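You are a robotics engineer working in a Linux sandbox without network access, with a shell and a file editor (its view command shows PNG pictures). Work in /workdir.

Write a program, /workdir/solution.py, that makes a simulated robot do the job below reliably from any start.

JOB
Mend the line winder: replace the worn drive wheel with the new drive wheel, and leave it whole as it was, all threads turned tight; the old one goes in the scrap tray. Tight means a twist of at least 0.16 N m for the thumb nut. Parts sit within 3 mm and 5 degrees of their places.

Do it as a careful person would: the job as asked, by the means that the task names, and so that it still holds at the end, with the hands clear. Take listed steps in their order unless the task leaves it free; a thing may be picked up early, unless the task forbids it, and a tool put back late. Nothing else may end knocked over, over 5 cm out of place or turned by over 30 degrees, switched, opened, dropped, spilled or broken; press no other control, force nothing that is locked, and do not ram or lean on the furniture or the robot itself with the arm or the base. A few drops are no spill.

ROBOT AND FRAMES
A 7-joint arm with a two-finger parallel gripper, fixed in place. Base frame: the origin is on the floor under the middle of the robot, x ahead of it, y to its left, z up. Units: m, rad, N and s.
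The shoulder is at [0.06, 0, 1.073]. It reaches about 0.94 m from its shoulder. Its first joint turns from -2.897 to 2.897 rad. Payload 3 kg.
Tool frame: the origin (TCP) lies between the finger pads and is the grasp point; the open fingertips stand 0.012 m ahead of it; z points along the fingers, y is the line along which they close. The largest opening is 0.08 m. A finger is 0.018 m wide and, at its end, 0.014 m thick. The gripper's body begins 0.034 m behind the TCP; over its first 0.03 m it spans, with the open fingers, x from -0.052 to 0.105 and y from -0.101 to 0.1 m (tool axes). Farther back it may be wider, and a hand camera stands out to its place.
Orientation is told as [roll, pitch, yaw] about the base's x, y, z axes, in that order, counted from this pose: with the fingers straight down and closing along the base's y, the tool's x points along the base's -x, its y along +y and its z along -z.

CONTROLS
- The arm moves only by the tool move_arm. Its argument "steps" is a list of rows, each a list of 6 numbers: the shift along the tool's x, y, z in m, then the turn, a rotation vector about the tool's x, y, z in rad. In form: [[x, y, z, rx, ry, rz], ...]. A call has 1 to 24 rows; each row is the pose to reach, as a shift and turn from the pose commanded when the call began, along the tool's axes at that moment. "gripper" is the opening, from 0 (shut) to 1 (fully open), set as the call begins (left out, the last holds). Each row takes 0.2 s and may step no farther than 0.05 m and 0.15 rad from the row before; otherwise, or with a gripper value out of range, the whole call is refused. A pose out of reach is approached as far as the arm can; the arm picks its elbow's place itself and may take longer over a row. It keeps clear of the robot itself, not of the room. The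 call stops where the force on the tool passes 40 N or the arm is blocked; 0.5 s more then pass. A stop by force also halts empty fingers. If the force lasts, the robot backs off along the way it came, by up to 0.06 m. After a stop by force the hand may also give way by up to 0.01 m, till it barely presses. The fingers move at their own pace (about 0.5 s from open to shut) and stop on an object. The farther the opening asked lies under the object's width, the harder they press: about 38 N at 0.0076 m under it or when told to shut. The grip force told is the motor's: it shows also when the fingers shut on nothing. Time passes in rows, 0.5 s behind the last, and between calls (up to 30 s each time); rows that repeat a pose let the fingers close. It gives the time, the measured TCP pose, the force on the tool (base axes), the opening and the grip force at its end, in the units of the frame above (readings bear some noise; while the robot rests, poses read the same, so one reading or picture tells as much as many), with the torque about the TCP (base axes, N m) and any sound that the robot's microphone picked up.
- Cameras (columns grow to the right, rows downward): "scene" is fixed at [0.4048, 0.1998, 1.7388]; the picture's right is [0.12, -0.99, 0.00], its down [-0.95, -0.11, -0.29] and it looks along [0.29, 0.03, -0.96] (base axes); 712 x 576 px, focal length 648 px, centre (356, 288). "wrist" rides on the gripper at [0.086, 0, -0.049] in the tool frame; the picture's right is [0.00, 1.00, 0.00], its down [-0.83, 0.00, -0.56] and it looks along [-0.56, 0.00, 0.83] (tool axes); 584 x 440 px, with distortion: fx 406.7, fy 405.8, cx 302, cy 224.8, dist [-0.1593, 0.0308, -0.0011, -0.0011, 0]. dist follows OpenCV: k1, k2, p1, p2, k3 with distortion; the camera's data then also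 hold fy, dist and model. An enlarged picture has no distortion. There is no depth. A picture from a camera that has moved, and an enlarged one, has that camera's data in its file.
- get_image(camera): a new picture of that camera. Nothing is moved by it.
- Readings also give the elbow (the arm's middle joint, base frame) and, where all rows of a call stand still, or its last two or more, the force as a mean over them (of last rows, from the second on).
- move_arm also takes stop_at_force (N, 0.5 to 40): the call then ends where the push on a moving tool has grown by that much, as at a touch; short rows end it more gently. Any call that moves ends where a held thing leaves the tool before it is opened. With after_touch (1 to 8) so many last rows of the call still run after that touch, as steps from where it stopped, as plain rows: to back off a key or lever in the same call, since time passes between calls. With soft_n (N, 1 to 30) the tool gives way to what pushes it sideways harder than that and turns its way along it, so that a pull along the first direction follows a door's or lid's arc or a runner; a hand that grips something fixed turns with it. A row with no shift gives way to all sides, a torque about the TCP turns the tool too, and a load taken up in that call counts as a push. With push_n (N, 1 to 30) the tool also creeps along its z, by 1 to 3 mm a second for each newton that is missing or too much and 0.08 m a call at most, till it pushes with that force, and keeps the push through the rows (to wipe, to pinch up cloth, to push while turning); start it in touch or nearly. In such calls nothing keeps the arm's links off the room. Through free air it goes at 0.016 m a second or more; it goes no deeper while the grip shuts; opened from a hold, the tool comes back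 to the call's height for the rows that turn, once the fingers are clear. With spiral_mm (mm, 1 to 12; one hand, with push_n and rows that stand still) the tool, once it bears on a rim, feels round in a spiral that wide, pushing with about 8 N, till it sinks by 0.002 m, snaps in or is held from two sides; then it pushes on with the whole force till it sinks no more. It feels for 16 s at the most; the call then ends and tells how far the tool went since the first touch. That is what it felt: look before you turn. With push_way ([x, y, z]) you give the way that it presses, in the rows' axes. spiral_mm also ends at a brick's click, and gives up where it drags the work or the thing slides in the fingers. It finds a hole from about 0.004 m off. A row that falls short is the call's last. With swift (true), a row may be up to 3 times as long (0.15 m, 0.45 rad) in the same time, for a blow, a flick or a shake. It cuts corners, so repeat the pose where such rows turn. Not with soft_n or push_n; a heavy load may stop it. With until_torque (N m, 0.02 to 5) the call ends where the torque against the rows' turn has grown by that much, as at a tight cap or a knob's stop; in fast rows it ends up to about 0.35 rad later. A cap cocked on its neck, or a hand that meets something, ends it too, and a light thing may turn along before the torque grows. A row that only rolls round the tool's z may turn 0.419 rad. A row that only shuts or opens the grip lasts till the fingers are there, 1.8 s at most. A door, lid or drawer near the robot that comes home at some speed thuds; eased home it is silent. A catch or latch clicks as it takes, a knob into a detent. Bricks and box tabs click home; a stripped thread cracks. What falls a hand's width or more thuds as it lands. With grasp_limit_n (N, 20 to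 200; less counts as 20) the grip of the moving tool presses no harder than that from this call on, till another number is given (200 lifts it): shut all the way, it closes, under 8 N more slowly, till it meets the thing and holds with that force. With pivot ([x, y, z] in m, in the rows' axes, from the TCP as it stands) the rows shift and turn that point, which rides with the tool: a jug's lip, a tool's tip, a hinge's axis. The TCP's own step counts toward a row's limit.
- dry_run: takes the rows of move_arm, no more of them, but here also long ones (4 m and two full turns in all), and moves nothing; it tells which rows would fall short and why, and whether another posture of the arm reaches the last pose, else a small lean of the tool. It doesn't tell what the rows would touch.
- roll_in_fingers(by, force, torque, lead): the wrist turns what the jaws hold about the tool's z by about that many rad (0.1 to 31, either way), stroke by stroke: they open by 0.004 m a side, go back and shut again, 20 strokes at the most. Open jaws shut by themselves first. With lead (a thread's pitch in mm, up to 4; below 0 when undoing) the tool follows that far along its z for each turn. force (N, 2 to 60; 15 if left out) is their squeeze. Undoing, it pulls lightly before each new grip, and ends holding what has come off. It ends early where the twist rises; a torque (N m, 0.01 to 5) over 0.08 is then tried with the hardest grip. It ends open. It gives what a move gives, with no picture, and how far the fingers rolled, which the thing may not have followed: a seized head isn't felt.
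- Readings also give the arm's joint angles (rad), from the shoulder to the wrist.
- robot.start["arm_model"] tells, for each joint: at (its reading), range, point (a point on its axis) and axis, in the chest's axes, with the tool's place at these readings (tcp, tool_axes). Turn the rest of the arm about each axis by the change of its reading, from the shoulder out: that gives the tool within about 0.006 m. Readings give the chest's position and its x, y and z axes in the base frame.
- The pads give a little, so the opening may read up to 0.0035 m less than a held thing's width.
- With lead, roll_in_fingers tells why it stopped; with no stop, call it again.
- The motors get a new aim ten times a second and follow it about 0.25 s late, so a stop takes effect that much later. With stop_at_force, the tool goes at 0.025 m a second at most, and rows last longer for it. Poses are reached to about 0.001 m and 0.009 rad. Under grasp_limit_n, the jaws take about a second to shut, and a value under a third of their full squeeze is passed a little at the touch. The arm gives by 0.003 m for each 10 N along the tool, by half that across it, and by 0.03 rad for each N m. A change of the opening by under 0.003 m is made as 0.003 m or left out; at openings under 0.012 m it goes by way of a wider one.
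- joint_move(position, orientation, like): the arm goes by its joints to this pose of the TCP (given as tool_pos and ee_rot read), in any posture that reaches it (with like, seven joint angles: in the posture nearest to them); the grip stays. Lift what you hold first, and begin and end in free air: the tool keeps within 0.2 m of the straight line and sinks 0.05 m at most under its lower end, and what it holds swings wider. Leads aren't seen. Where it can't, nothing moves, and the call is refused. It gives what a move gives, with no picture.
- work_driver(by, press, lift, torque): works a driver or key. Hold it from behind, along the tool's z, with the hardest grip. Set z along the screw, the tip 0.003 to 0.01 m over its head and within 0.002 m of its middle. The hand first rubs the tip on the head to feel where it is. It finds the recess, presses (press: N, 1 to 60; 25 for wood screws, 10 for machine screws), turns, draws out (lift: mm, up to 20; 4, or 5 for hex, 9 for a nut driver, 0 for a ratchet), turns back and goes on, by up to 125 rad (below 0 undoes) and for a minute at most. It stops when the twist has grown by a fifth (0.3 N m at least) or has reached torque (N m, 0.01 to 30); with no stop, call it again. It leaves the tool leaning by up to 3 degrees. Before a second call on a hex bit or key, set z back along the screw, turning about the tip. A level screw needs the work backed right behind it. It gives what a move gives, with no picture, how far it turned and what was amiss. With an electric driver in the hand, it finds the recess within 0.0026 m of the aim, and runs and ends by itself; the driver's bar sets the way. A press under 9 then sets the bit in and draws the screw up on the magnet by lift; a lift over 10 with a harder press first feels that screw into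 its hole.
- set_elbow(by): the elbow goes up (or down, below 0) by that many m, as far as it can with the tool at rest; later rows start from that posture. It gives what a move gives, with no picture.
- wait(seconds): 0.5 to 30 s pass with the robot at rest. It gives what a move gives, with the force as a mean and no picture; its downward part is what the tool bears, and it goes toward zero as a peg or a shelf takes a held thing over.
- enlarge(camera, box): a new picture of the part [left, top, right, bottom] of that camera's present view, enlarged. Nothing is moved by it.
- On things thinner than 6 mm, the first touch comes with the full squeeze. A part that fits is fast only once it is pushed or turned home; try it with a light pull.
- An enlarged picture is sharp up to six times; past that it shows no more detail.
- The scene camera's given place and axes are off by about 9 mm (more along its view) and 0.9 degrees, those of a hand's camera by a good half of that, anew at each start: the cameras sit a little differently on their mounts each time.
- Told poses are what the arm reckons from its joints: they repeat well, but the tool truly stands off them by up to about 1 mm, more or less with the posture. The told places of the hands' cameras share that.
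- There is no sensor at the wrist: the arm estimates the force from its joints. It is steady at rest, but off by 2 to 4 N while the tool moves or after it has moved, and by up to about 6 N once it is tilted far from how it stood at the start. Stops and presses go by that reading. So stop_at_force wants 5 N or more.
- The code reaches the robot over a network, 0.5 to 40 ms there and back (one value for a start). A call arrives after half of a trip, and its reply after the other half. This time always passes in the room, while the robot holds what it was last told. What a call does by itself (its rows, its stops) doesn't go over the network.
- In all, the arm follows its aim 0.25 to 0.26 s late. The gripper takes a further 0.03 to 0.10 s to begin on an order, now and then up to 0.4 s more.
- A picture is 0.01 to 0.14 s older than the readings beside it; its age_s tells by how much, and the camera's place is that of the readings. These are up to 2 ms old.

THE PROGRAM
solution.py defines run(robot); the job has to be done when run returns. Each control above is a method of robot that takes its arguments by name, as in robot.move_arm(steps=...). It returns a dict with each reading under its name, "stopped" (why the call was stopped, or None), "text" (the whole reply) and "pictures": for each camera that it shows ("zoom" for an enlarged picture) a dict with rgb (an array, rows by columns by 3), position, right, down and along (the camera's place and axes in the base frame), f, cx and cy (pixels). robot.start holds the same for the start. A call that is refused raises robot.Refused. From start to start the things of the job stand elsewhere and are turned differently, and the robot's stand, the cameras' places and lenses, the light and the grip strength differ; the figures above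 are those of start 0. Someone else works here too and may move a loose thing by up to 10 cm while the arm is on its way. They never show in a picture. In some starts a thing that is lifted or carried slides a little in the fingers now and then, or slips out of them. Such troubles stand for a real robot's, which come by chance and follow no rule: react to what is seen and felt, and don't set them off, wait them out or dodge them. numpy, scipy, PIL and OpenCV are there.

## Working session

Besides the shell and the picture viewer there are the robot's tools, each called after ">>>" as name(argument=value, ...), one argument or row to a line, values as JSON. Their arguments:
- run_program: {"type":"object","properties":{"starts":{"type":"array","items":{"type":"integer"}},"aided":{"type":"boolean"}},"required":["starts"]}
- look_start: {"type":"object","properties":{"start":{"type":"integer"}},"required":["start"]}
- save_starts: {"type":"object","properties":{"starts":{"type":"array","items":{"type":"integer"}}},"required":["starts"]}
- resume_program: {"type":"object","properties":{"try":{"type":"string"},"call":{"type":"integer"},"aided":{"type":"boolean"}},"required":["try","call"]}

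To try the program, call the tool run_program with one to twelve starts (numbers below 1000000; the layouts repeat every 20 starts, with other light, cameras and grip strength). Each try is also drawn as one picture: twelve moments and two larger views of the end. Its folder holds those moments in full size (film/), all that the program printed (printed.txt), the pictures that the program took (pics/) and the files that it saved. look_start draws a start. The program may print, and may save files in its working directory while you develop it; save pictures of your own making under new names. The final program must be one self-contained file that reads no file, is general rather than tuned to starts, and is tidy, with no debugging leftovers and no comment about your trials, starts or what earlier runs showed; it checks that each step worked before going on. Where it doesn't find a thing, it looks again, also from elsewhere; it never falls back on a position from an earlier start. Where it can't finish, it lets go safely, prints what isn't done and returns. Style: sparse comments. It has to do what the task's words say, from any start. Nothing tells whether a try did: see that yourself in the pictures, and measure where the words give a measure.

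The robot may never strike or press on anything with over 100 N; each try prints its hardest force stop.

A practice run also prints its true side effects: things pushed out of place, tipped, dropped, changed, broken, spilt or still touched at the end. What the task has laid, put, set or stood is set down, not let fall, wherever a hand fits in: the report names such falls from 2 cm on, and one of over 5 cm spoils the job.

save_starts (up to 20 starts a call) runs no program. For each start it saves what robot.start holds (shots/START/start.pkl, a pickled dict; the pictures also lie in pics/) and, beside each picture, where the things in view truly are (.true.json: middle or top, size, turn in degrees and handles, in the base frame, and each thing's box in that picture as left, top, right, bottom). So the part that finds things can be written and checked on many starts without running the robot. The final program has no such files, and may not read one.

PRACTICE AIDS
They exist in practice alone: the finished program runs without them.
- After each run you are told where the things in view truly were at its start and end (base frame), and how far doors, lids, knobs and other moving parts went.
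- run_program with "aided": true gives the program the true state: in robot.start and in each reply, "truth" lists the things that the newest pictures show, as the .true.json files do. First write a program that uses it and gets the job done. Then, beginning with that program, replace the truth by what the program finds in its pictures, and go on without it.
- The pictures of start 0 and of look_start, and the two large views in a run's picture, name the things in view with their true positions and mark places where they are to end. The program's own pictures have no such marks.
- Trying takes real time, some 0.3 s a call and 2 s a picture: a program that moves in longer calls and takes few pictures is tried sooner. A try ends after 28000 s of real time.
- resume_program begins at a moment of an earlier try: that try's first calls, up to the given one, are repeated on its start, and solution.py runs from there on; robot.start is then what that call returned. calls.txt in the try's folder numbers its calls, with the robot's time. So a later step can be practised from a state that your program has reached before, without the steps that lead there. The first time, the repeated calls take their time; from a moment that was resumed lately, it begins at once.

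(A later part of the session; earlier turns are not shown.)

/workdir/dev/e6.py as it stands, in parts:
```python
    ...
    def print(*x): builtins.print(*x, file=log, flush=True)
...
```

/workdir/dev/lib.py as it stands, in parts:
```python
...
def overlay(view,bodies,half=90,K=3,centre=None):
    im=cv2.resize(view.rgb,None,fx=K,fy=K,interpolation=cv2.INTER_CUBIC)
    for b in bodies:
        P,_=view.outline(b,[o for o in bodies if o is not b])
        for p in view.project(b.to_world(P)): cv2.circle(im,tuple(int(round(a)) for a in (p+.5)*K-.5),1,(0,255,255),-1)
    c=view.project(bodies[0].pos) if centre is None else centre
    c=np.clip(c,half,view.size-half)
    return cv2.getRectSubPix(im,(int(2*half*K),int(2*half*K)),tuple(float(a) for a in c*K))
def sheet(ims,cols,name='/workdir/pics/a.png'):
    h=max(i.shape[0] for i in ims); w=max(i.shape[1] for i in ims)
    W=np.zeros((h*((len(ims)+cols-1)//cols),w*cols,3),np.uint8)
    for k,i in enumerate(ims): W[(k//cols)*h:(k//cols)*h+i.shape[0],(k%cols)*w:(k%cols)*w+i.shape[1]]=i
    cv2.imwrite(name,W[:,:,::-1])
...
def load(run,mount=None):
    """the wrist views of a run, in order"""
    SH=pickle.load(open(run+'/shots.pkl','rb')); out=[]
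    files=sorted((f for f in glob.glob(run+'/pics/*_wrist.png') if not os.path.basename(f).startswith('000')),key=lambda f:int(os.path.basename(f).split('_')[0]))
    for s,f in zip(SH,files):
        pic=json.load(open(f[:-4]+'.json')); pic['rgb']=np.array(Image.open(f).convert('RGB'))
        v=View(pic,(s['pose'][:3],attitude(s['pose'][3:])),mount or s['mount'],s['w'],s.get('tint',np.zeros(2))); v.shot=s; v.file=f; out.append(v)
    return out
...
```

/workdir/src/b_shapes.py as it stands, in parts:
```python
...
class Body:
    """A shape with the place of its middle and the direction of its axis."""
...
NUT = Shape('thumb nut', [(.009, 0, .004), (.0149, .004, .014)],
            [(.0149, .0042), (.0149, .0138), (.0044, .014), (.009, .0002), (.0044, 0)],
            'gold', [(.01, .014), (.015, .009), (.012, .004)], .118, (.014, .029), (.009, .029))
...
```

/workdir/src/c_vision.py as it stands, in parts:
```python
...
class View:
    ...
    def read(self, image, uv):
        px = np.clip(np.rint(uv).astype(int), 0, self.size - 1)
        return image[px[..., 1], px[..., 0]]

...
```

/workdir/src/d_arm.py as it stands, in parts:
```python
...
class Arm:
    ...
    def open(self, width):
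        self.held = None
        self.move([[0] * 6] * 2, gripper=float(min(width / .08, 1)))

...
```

View /workdir/start0/pics/000_scene.png

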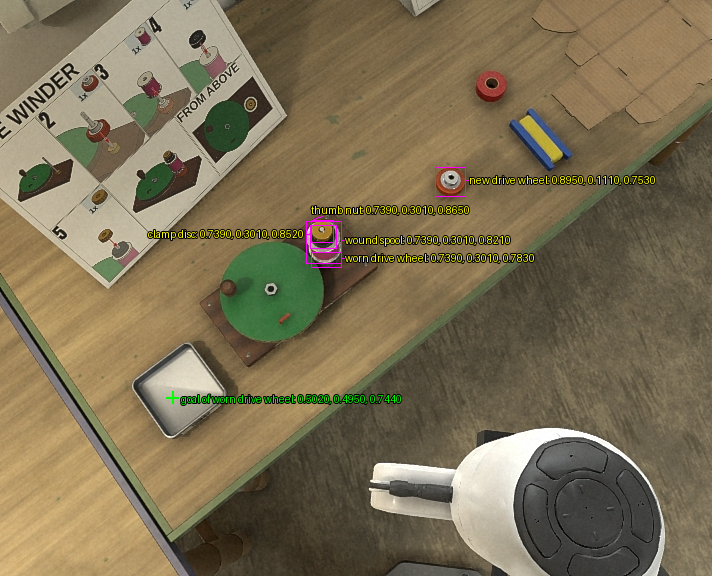

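```bash
cd /workdir; dev/lg 009_start0 0 800 190 | head -150
```

```text
    0 #0  survey
   33 #21    calibrate -> (True, [0.739 0.300 0.740], [0.665 0.375 0.740])
   33 #21    candidates -> ((0.9415, new [0.8952 0.1110 0.7519] tilt 1 err[0.2 0.0 -1.1] tt 0), (0.9407, new [0.8952 0.1110 0.7519] tilt 1 err[0.2 0.0 -1.1] tt 0), (0.9369, new [0.8952 0.111
   33 #21  pick thumb [0.7390 0.3003 0.8655] tilt 0 err[0.0 -0.7 0.5] tt 0
   33 #22    plan_grip -> ([0.739 0.300 0.872 1.178 0.000 0.000], 0.0290, True)
   45 #25    match -> (0.7949, thumb [0.7391 0.3005 0.8652] tilt 1 err[0.1 -0.5 0.2] tt 0)
   49 #29    match -> (0.7639, thumb [0.7391 0.3008 0.8654] tilt 1 err[0.1 -0.2 0.4] tt 0)
  120 #33    ! roll_in_fingers [0.7391, 0.3, 0.8749] [0.009, 0.0, -2.49] F [-0.4, 0.9, 0.0] w 0.0457 ['fingers rolled: -15.184\nstrokes: 6']
  193 #34    ! roll_in_fingers [0.7389, 0.2996, 0.8782] [0.004, 0.007, -2.305] F [0.2, 1.0, 1.7] w 0.0449 ['fingers rolled: -15.882\nstrokes: 6']
  237 #35    ! roll_in_fingers [0.7388, 0.2996, 0.8832] [0.0, 0.01, -2.305] F [0.1, 1.2, -0.6] w 0.0287 ['fingers rolled: -9.425\nstrokes: 4\nit has come off its thread and is still held']
  239 #38    match -> (0.7750, thumb [0.7374 0.2987 0.8971] tilt 2 err[-1.6 -2.3 -0.9] tt 1)
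  239 #38  park
  248 #42    ! move_arm [0.7684, 0.2006, 0.753] [-0.003, 0.037, 2.442] F [0.3, 1.0, 2.0] w 0.0286 ["stopped in row 6: TOUCH
  248 #43    match -> (0.8855, thumb [0.7669 0.2013 0.7458] tilt 2 err[-2.1 0.3 -1.2] tt 2)
  248 #43    lower -> -0.0020
  251 #46    match -> (0.7232, thumb [0.7687 0.2000 0.7469] tilt 2 err[-0.3 -1.0 -0.1] tt 0)
  251 #46  pick clamp [0.7390 0.3003 0.8525] tilt 0 err[0.0 -0.7 0.5] tt 0
  251 #47    plan_grip -> ([0.739 0.300 0.860 2.487 0.000 0.000], 0.0365, True)
  254 #50    match -> (0.5815, clamp [0.7395 0.2993 0.8531] tilt 1 err[0.5 -1.7 1.1] tt 0)
  258 #54    match -> (0.5854, clamp [0.7394 0.2992 0.8531] tilt 1 err[0.4 -1.8 1.1] tt 0)
  266 #60    match -> (0.8512, clamp [0.7393 0.2987 0.8963] tilt 1 err[0.3 -1.3 0.3] tt 0)
  266 #60  park
  275 #64    ! move_arm [0.6684, 0.2152, 0.7535] [-0.002, -0.016, 1.052] F [0.3, 0.6, 2.6] w 0.0366 ["stopped in row 7: TOUCH
  275 #65    match -> (0.8508, clamp [0.6688 0.2164 0.7466] tilt 2 err[-0.2 -0.6 0.6] tt 1)
  275 #65    lower -> -0.0005
  278 #68    match -> (0.8752, clamp [0.6684 0.2156 0.7465] tilt 0 err[-0.6 -1.4 0.5] tt 0)
  278 #68  pick wound [0.7390 0.3003 0.8215] tilt 0 err[0.0 -0.7 0.5] tt 0
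  278 #69    plan_grip -> ([0.739 0.302 0.830 1.833 0.750 0.000], 0.0435, True)
  284 #72    match -> (0.7063, wound [0.7389 0.3000 0.8207] tilt 0 err[-0.1 -1.0 -0.3] tt 0)
  288 #75    match -> (0.6614, wound [0.7390 0.3002 0.8206] tilt 0 err[0.0 -0.8 -0.4] tt 0)
  296 #80    match -> (0.7150, wound [0.7386 0.3001 0.9142] tilt 0 err[-0.4 0.1 -0.8] tt 0)
  296 #80  park
  303 #83    ! move_arm [0.8652, 0.2717, 0.8039] [-0.007, 0.728, -2.801] F [1.1, 1.4, 4.4] w 0.0422 ["stopped in row 3: TOUCH
  303 #84    match -> (0.6974, wound [0.8663 0.2717 0.7936] tilt 1 err[0.3 -1.3 -0.4] tt 1)
  303 #84    lower -> 0.0277
  303 #84  park RAISED Blocked something is in the way
  303 #84  back_off
  306 #85  park
  311 #89    ! move_arm [0.8647, 0.216, 0.7745] [0.002, 0.743, -2.965] F [-0.5, 0.1, 1.1] w 0.0422 ["stopped in row 7: TOUCH
  311 #90    match -> (0.6915, wound [0.8660 0.2158 0.7643] tilt 0 err[-0.0 -1.2 -0.7] tt 0)
  311 #90    lower -> -0.0012
  314 #93    match -> (0.6698, wound [0.8658 0.2156 0.7635] tilt 0 err[-0.2 -1.4 -1.5] tt 0)
  314 #93  pick worn [0.7390 0.3003 0.7835] tilt 0 err[0.0 -0.7 0.5] tt 0
  314 #94    DRY row 9, 10, 11, 12 (row 9: joint 2, 7 at its end (1 is at the shoulder); short by 0.004 m and 1.833 rad; another posture of the arm r
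  314 #95    DRY row 9, 10, 11, 12 (row 9: joint 2, 7 at its end (1 is at the shoulder); short by 0.006 m and 1.71 rad; another posture of the arm re
  314 #96    DRY row 9, 10, 11, 12 (row 9: joint 2, 7 at its end (1 is at the shoulder); short by 0.006 m and 1.676 rad; another posture of the arm r
  314 #97    DRY row 9, 10, 11, 12 (row 9: joint 2, 7 at its end (1 is at the shoulder); short by 0.002 m and 1.955 rad; another posture of the arm r
  314 #98    DRY row 9, 10, 11, 12 (row 9: joint 2, 7 at its end (1 is at the shoulder); short by 0.008 m and 1.553 rad; another posture of the arm r
  314 #99    plan_grip -> ([0.738 0.300 0.804 3.403 0.750 0.000], 0.0230, True)
  318 #102    match -> (0.8463, worn [0.7389 0.2990 0.7814] tilt 1 err[-0.1 -2.0 -1.6] tt 0)
  324 #106    match -> (0.8095, worn [0.7394 0.2995 0.7825] tilt 0 err[0.4 -1.5 -0.5] tt 0)
  334 #112    match -> (0.7012, worn [0.7394 0.2992 0.8987] tilt 0 err[0.4 -0.8 0.7] tt 0)
  334 #112  scrap
  338 #114    ! move_arm [0.4606, 0.4091, 0.9431] [0.002, 0.757, -2.805] F [1.2, -0.1, -0.8] w 0.0 ['heard: thud\nstopped in row 17: the held thing left the tool
  338 #114  scrap RAISED Slipped 
  338 #114  back_off
  340 #115  search worn drive wheel
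  342 #118    candidates -> ((0.4207, worn [0.3390 0.2240 0.7626] tilt 101 err[-137.0 -182.0 9.6] tt 0), (0.4167, worn [0.3709 0.2706 0.7649] tilt 92 err[-105.1 -135.4 11.9] tt 0), (0.4087, 
  342 #118    examine worn [0.3390 0.2240 0.7626] tilt 101 err[-137.0 -182.0 9.6] tt 0
  350 #124      match -> (0.2794, worn [0.3466 0.2204 0.7513] tilt 91 err[-129.4 -185.6 -1.7] tt 0)
  350 #124    examine -> (0.2956, worn [0.3482 0.2207 0.7534] tilt 90 err[-127.8 -185.3 0.4] tt 0)
  350 #124    examine worn [0.3709 0.2706 0.7649] tilt 92 err[-105.1 -135.4 11.9] tt 0
  356 #130      match -> (0.2561, worn [0.3785 0.2774 0.7705] tilt 86 err[-97.5 -128.6 17.5] tt 0)
  356 #130    examine -> (0.2704, worn [0.3780 0.2773 0.7685] tilt 85 err[-98.0 -128.7 15.5] tt 0)
  361 #133    candidates -> ((0.8486, worn [0.4752 0.4067 0.7503] tilt 3 err[-0.8 0.7 -2.7] tt 0), (0.4489, worn [0.3768 0.3557 0.7623] tilt 81 err[-99.2 -50.3 9.3] tt 0), (0.3665, worn [0.4
  361 #133    examine worn [0.4752 0.4067 0.7503] tilt 3 err[-0.8 0.7 -2.7] tt 0
  368 #139      match -> (0.6482, worn [0.4766 0.4055 0.7531] tilt 1 err[0.6 -0.5 0.1] tt 0)
  368 #139    examine -> (0.6491, worn [0.4766 0.4055 0.7535] tilt 0 err[0.6 -0.5 0.5] tt 0)
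  368 #139  search -> worn [0.4766 0.4055 0.7535] tilt 0 err[0.6 -0.5 0.5] tt 0
  368 #139  pick worn [0.4766 0.4055 0.7535] tilt 0 err[0.6 -0.5 0.5] tt 0
  368 #140    plan_grip -> ([0.476 0.405 0.774 3.927 0.750 0.000], 0.0230, True)
  375 #143    match -> (0.7280, worn [0.4759 0.4051 0.7508] tilt 0 err[-0.1 -0.9 -2.2] tt 0)
  379 #147    match -> (0.7545, worn [0.4763 0.4049 0.7514] tilt 1 err[0.3 -1.1 -1.6] tt 0)
  386 #153    match -> (0.7832, worn [0.4758 0.4051 0.7791] tilt 2 err[0.8 -0.9 2.1] tt 0)
  386 #153  scrap
  396 #160    ! move_arm [0.503, 0.4945, 0.778] [0.0, 0.777, -2.443] F [-0.8, 1.0, 0.0] w 0.0228 ["stopped in row 7: TOUCH
  396 #161    match -> (0.7785, worn [0.5042 0.4954 0.7566] tilt 1 err[0.2 -0.6 -0.4] tt 0)
  396 #161    lower -> -0.0011
  399 #164    match -> (0.8158, worn [0.5038 0.4952 0.7557] tilt 1 err[0.8 -0.8 -1.3] tt 0)
  399 #164  pick new [0.8952 0.1110 0.7535] tilt 0 err[0.2 0.0 0.5] tt 0
  399 #165    plan_grip -> ([0.894 0.111 0.774 3.534 0.750 0.000], 0.0230, True)
  405 #168    match -> (0.9392, new [0.8951 0.1102 0.7527] tilt 0 err[0.1 -0.8 -0.3] tt 0)
  409 #172    match -> (0.8885, new [0.8953 0.1104 0.7524] tilt 0 err[0.3 -0.6 -0.6] tt 0)
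  416 #178    match -> (0.8761, new [0.8951 0.1111 0.7777] tilt 0 err[0.1 -0.9 -0.3] tt 0)
  416 #178  thread_on
  416 #179    DRY row 9, 10, 11, 12 (row 9: joint 2, 7 at its end (1 is at the shoulder); short by 0.006 m and 1.868 rad; another posture of the arm r
  416 #180    DRY row 9, 10, 11, 12 (row 9: joint 2, 7 at its end (1 is at the shoulder); short by 0.006 m and 1.815 rad; another posture of the arm r
  416 #181    DRY row 8, 9, 10, 11, 12 (row 8: joint 2, 7 at its end (1 is at the shoulder); short by 0.006 m and 2.112 rad; another posture of the ar
  421 #184    match -> (0.8465, new [0.7394 0.2999 0.9057] tilt 1 err[0.4 -1.1 0.7] tt 0)
  432 #189    ! move_arm [0.7378, 0.2996, 0.8049] [0.0, 0.763, -2.799] F [-1.0, 0.5, 0.7] w 0.0226 ["stopped in row 6: TOUCH
  432 #190    match -> (0.8701, new [0.7396 0.2999 0.7834] tilt 0 err[0.6 -1.1 0.4] tt 0)
  432 #190    lower -> -0.0001
  436 #193    match -> (0.9334, new [0.7396 0.3003 0.7821] tilt 1 err[0.6 -0.7 -0.9] tt 0)
  436 #193  pick wound [0.8658 0.2156 0.7635] tilt 0 err[-0.2 -1.4 -1.5] tt 0
  436 #194    plan_grip -> ([0.864 0.215 0.772 3.270 0.749 -0.003], 0.0435, True)
  440 #197    match -> (0.6931, wound [0.8661 0.2159 0.7639] tilt 0 err[0.1 -1.1 -1.1] tt 0)
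  444 #201    match -> (0.6548, wound [0.8663 0.2157 0.7641] tilt 0 err[0.3 -1.3 -0.9] tt 0)
  449 #205    match -> (0.7049, wound [0.8662 0.2152 0.7888] tilt 0 err[0.2 -0.8 -1.2] tt 0)
  449 #205  thread_on
  453 #208    match -> (0.6920, wound [0.7376 0.3005 0.9170] tilt 0 err[-0.4 -1.5 -1.0] tt 1)
  462 #213    ! move_arm [0.7384, 0.3001, 0.8437] [0.0, 0.744, -2.967] F [0.0, -0.7, -1.4] w 0.0423 ["stopped in row 13: TOUCH
  462 #214    match -> (0.6908, wound [0.7394 0.2999 0.8355] tilt 0 err[0.4 -1.1 -1.5] tt 1)
  462 #214    lower -> 0.0140
  462 #214  thread_on RAISED Blocked the wound spool does not go down the spindle
  462 #214  back_off
  467 #215  thread_on
  468 #218    match -> (0.6896, wound [0.7388 0.3009 0.9173] tilt 0 err[-0.2 -1.1 -1.7] tt 0)
  479 #224    ! move_arm [0.738, 0.3002, 0.8282] [0.0, 0.746, -2.964] F [-0.1, -1.0, 0.8] w 0.0423 ["stopped in row 8: TOUCH
  479 #225    match -> (0.6968, wound [0.7390 0.3000 0.8200] tilt 0 err[0.0 -1.0 -1.0] tt 0)
  479 #225    lower -> -0.0016
  482 #228    match -> (0.7188, wound [0.7394 0.3003 0.8210] tilt 0 err[0.4 -0.7 -0.0] tt 0)
  482 #228  pick clamp [0.6684 0.2156 0.7465] tilt 0 err[-0.6 -1.4 0.5] tt 0
  482 #229    plan_grip -> ([0.668 0.216 0.754 1.047 0.002 -0.006], 0.0365, True)
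  491 #233    match -> (0.8914, clamp [0.6688 0.2156 0.7468] tilt 0 err[-0.2 -1.4 0.8] tt 0)
  496 #237    match -> (0.8297, clamp [0.6683 0.2158 0.7464] tilt 1 err[-0.7 -1.2 0.4] tt 0)
  502 #243    match -> (0.8173, clamp [0.6686 0.2159 0.7711] tilt 1 err[-0.4 -0.1 0.1] tt 0)
  502 #243  thread_on
  506 #246    match -> (0.8267, clamp [0.7382 0.2996 0.8990] tilt 2 err[-0.8 -0.4 1.0] tt 1)
  516 #252    ! move_arm [0.7392, 0.3, 0.8596] [0.002, -0.019, 1.047] F [-1.0, 1.7, 1.2] w 0.0364 ["stopped in row 8: TOUCH
  516 #253    match -> (0.7814, clamp [0.7392 0.3004 0.8522] tilt 2 err[0.2 -0.6 0.2] tt 0)
  516 #253    lower -> -0.0008
  518 #256    match -> (0.8459, clamp [0.7385 0.2998 0.8524] tilt 1 err[-0.5 -1.2 0.4] tt 0)
  518 #256  pick thumb [0.7687 0.2000 0.7469] tilt 2 err[-0.3 -1.0 -0.1] tt 0
  518 #257    plan_grip -> ([0.769 0.200 0.754 1.963 0.004 -0.027], 0.0290, True)
  523 #260    match -> (0.7556, thumb [0.7689 0.1995 0.7467] tilt 1 err[-0.1 -1.5 -0.3] tt 0)
  525 #262    match -> (0.7241, thumb [0.7687 0.2004 0.7462] tilt 1 err[-0.3 -0.6 -0.8] tt 0)
  532 #268    match -> (0.8942, thumb [0.7675 0.2016 0.7702] tilt 0 err[-1.5 1.6 -1.8] tt 0)
  532 #268  thread_on
  536 #271    match -> (0.8174, thumb [0.7385 0.3006 0.8989] tilt 2 err[0.5 1.6 -2.1] tt 2)
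  542 #275    ! move_arm [0.7394, 0.2992, 0.8863] [-0.003, 0.007, 1.218] F [-0.2, 2.9, 1.9] w 0.0286 ["stopped in row 10: TOUCH
  545 #276    ! move_arm [0.7389, 0.3003, 0.8801] [-0.005, 0.007, 1.218] F [0.2, 1.6, 2.6] w 0.0286 ['stopped in row 6: it sank and bears again, or is held from two sides
  546 #277    ! move_arm [0.7389, 0.3003, 0.8801] [-0.005, 0.007, 1.216] F [-0.2, 1.0, 2.6] w 0.0286 ["stopped in row 3: TOUCH
  546 #278    match -> (0.8819, thumb [0.7390 0.3020 0.8713] tilt 1 err[0.0 1.0 -1.7] tt 0)
  546 #278    lower -> -0.0018
  549 #281    match -> (0.8275, thumb [0.7390 0.3006 0.8715] tilt 1 err[-0.0 -0.4 -1.5] tt 0)
  549 #281  tighten
  614 #284    ! roll_in_fingers [0.7392, 0.3002, 0.8759] [0.0, 0.005, -1.414] F [-0.7, 0.5, 0.8] w 0.0449 ['fingers rolled: 18.326\nstrokes: 7']
  674 #285    ! roll_in_fingers [0.7393, 0.2993, 0.8737] [0.009, -0.009, -1.421] F [-0.4, 1.7, 0.7] w 0.0447 ['fingers rolled: 15.708\nstrokes: 6']
  707 #286    ! roll_in_fingers [0.7389, 0.3001, 0.8735] [-0.002, 0.004, 2.227] F [0.0, 0.2, 0.1] w 0.0447 ['fingers rolled: 3.648\nstrokes: 4\nthe twist at the wrist rose to the torque aske
  708 #288    match -> (0.7201, thumb [0.7387 0.2998 0.8650] tilt 1 err[-0.3 -1.2 0.0] tt 0)
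  710 #289  END
```

```bash
cd /workdir; ls runs/009_start0; cat > dev/t10.py <<'E'
exec(open('dev/lib.py').read())
VS=load('runs/009_start0'); ims=[]
for v in VS:
    h=v.shot['held']
    if h and h[0]=='thumb nut' and 'thumb nut' in v.shot['truth']:
        T=v.shot['truth']['thumb nut']; b=Body(NUT,np.array(T['centre'])-[0,.0008,0])
        ims.append(overlay(v,[b],half=80,K=3))
sheet(ims[:4],2)
E
python3 dev/t10.py
```

```text
calls.txt
film
film.png
log.txt
pics
printed.txt
shots.pkl
solution.py
```

View /workdir/pics/a.png

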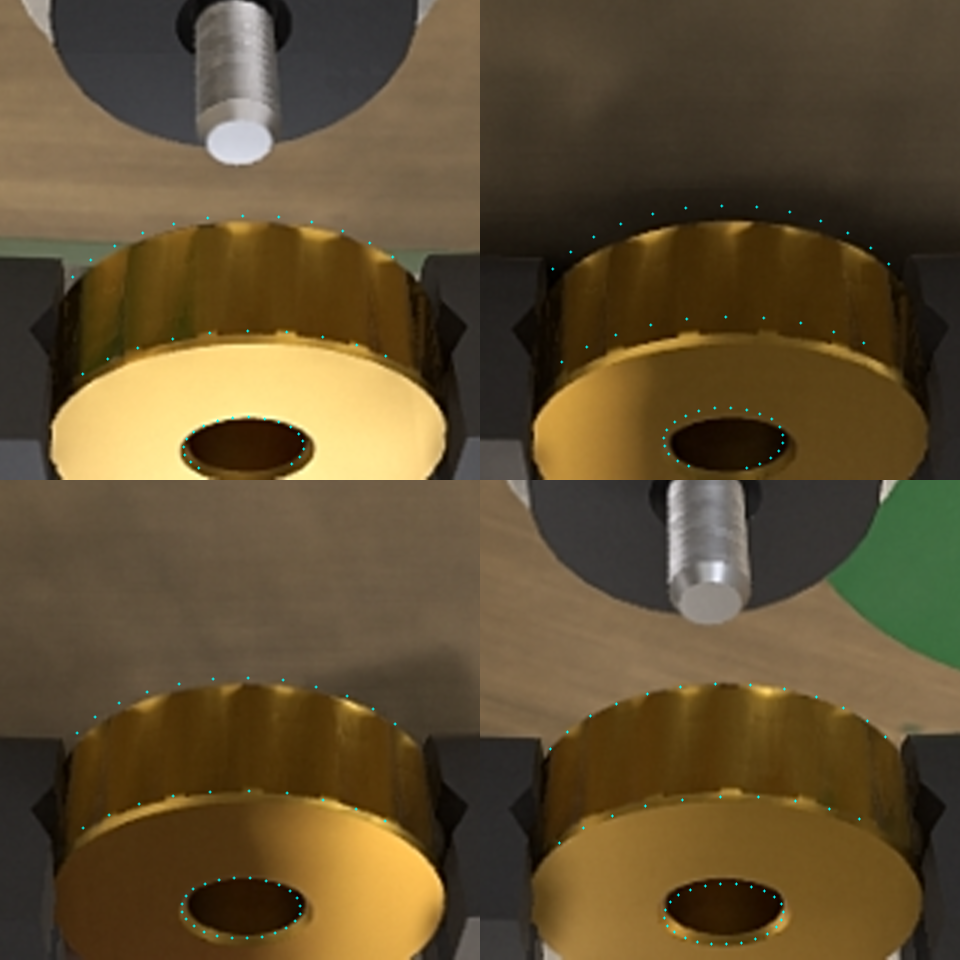

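```bash
cd /workdir; python3 -c "
import pickle;s=pickle.load(open('shots/0/start.pkl','rb'));print({k:(v if k not in('pictures','text','arm_model','truth') else '...') for k,v in s.items()})"; cat dev/s2.py | head -60; tail -30 runs/010_start16/printed.txt | cut -c1-220
```

```text
{'stopped': None, 'text': '...', 'time_s': 0.0, 'tool_pos': [0.3991, 0.0952, 1.1301], 'ee_rot': [0.0, 0.0, 0.0], 'contact_force': [0.0, 0.0, 0.0], 'ft_torque': [0.0, 0.0, 0.0], 'grip_width': 0.0801, 'grasp_force': 0.0, 'joint angles': [0.239, -0.654, 0.03, 2.531, 0.019, 1.265, 0.257], 'elbow': [-0.0639, -0.0281, 1.3741], 'chest position': [0.0001, -0.0001, 1.073], 'chest axes': [[1.0, 0.0, 0.0], [0.0, 1.0, 0.0], [0.0, 0.0, 1.0]], 'pictures': '...', 'arm_model': '...'}
import pickle
def run(robot):
    arm=Arm(robot); log=open('log.txt','w'); out=[]
    def L(*a): print(*a,file=log,flush=True)
    sc=robot.start['pictures']['scene']; v=View(sc)
    arm.open(.04)
    P=np.array([.56,-.02,1.02])
    for yaw,pitch in ((0,0),(.8,0),(1.57,0),(2.4,0),(3.14,0)):
        arm.go(pose_of(P,attitude([yaw,pitch,0])))
        c=v.project(P+Z*.08); b=[int(c[0]-110),int(c[1]-110),int(c[0]+110),int(c[1]+110)]
        b=[max(b[0],0),max(b[1],0),min(b[2],711),min(b[3],575)]
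        o=robot.enlarge(camera='scene',box=b); out.append((o['pictures']['zoom'],arm.pose,arm.width))
    pickle.dump(out,open('z.pkl','wb'))
    arm.go(pose_of(np.array([.8,-.1,1.05]),attitude([0,0,0])))
    o=robot.move_arm(steps=arm.rows(between(arm.pose,shifted(arm.pose,X*.15),.03))); L(o['text']); arm.note(o)
    o=robot.move_arm(steps=arm.rows(between(arm.pose,shifted(arm.pose,-X*.05),.03))); L(o['tool_pos']); arm.note(o)
    arm.go(pose_of(np.array([.6,0,1.05]),attitude([-1.7,0,0])))
    path=between(arm.pose,pose_of(np.array([.75,0,.95]),attitude([3.3,.75,0])),1)[1::3]
    q=Rotation.from_matrix(arm.R.T@attitude(path[:,3:])).as_quat()
    L(robot.dry_run(steps=arm.rows(path))['text'])
    prev=np.array([0,0,0,1.])
    for k in range(len(q)):
        if q[k]@prev<0:q[k]*=-1
        prev=q[k]
    w=unit(q[:,:3])*2*np.arctan2(norm(q[:,:3]),q[:,3])[:,None]
    L(robot.dry_run(steps=np.c_[(path[:,:3]-arm.p)@arm.R,w].tolist())['text'])
    o=robot.joint_move(position=[.6,0,1.05],orientation=[0,0,.8],like=[0,0,0,2,0,1.2,-.8]); L(o['text'])
Traceback (most recent call last):
  File "solution.py", line 1160, in run
    o=robot.move_arm(steps=arm.rows(p[None])); arm.note(o); L(p.round(3),arm.pose.round(3),o['joint angles'],o['time_s'],o['stopped'])
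Refused: row 1 steps farther than a row can; nothing moved
```

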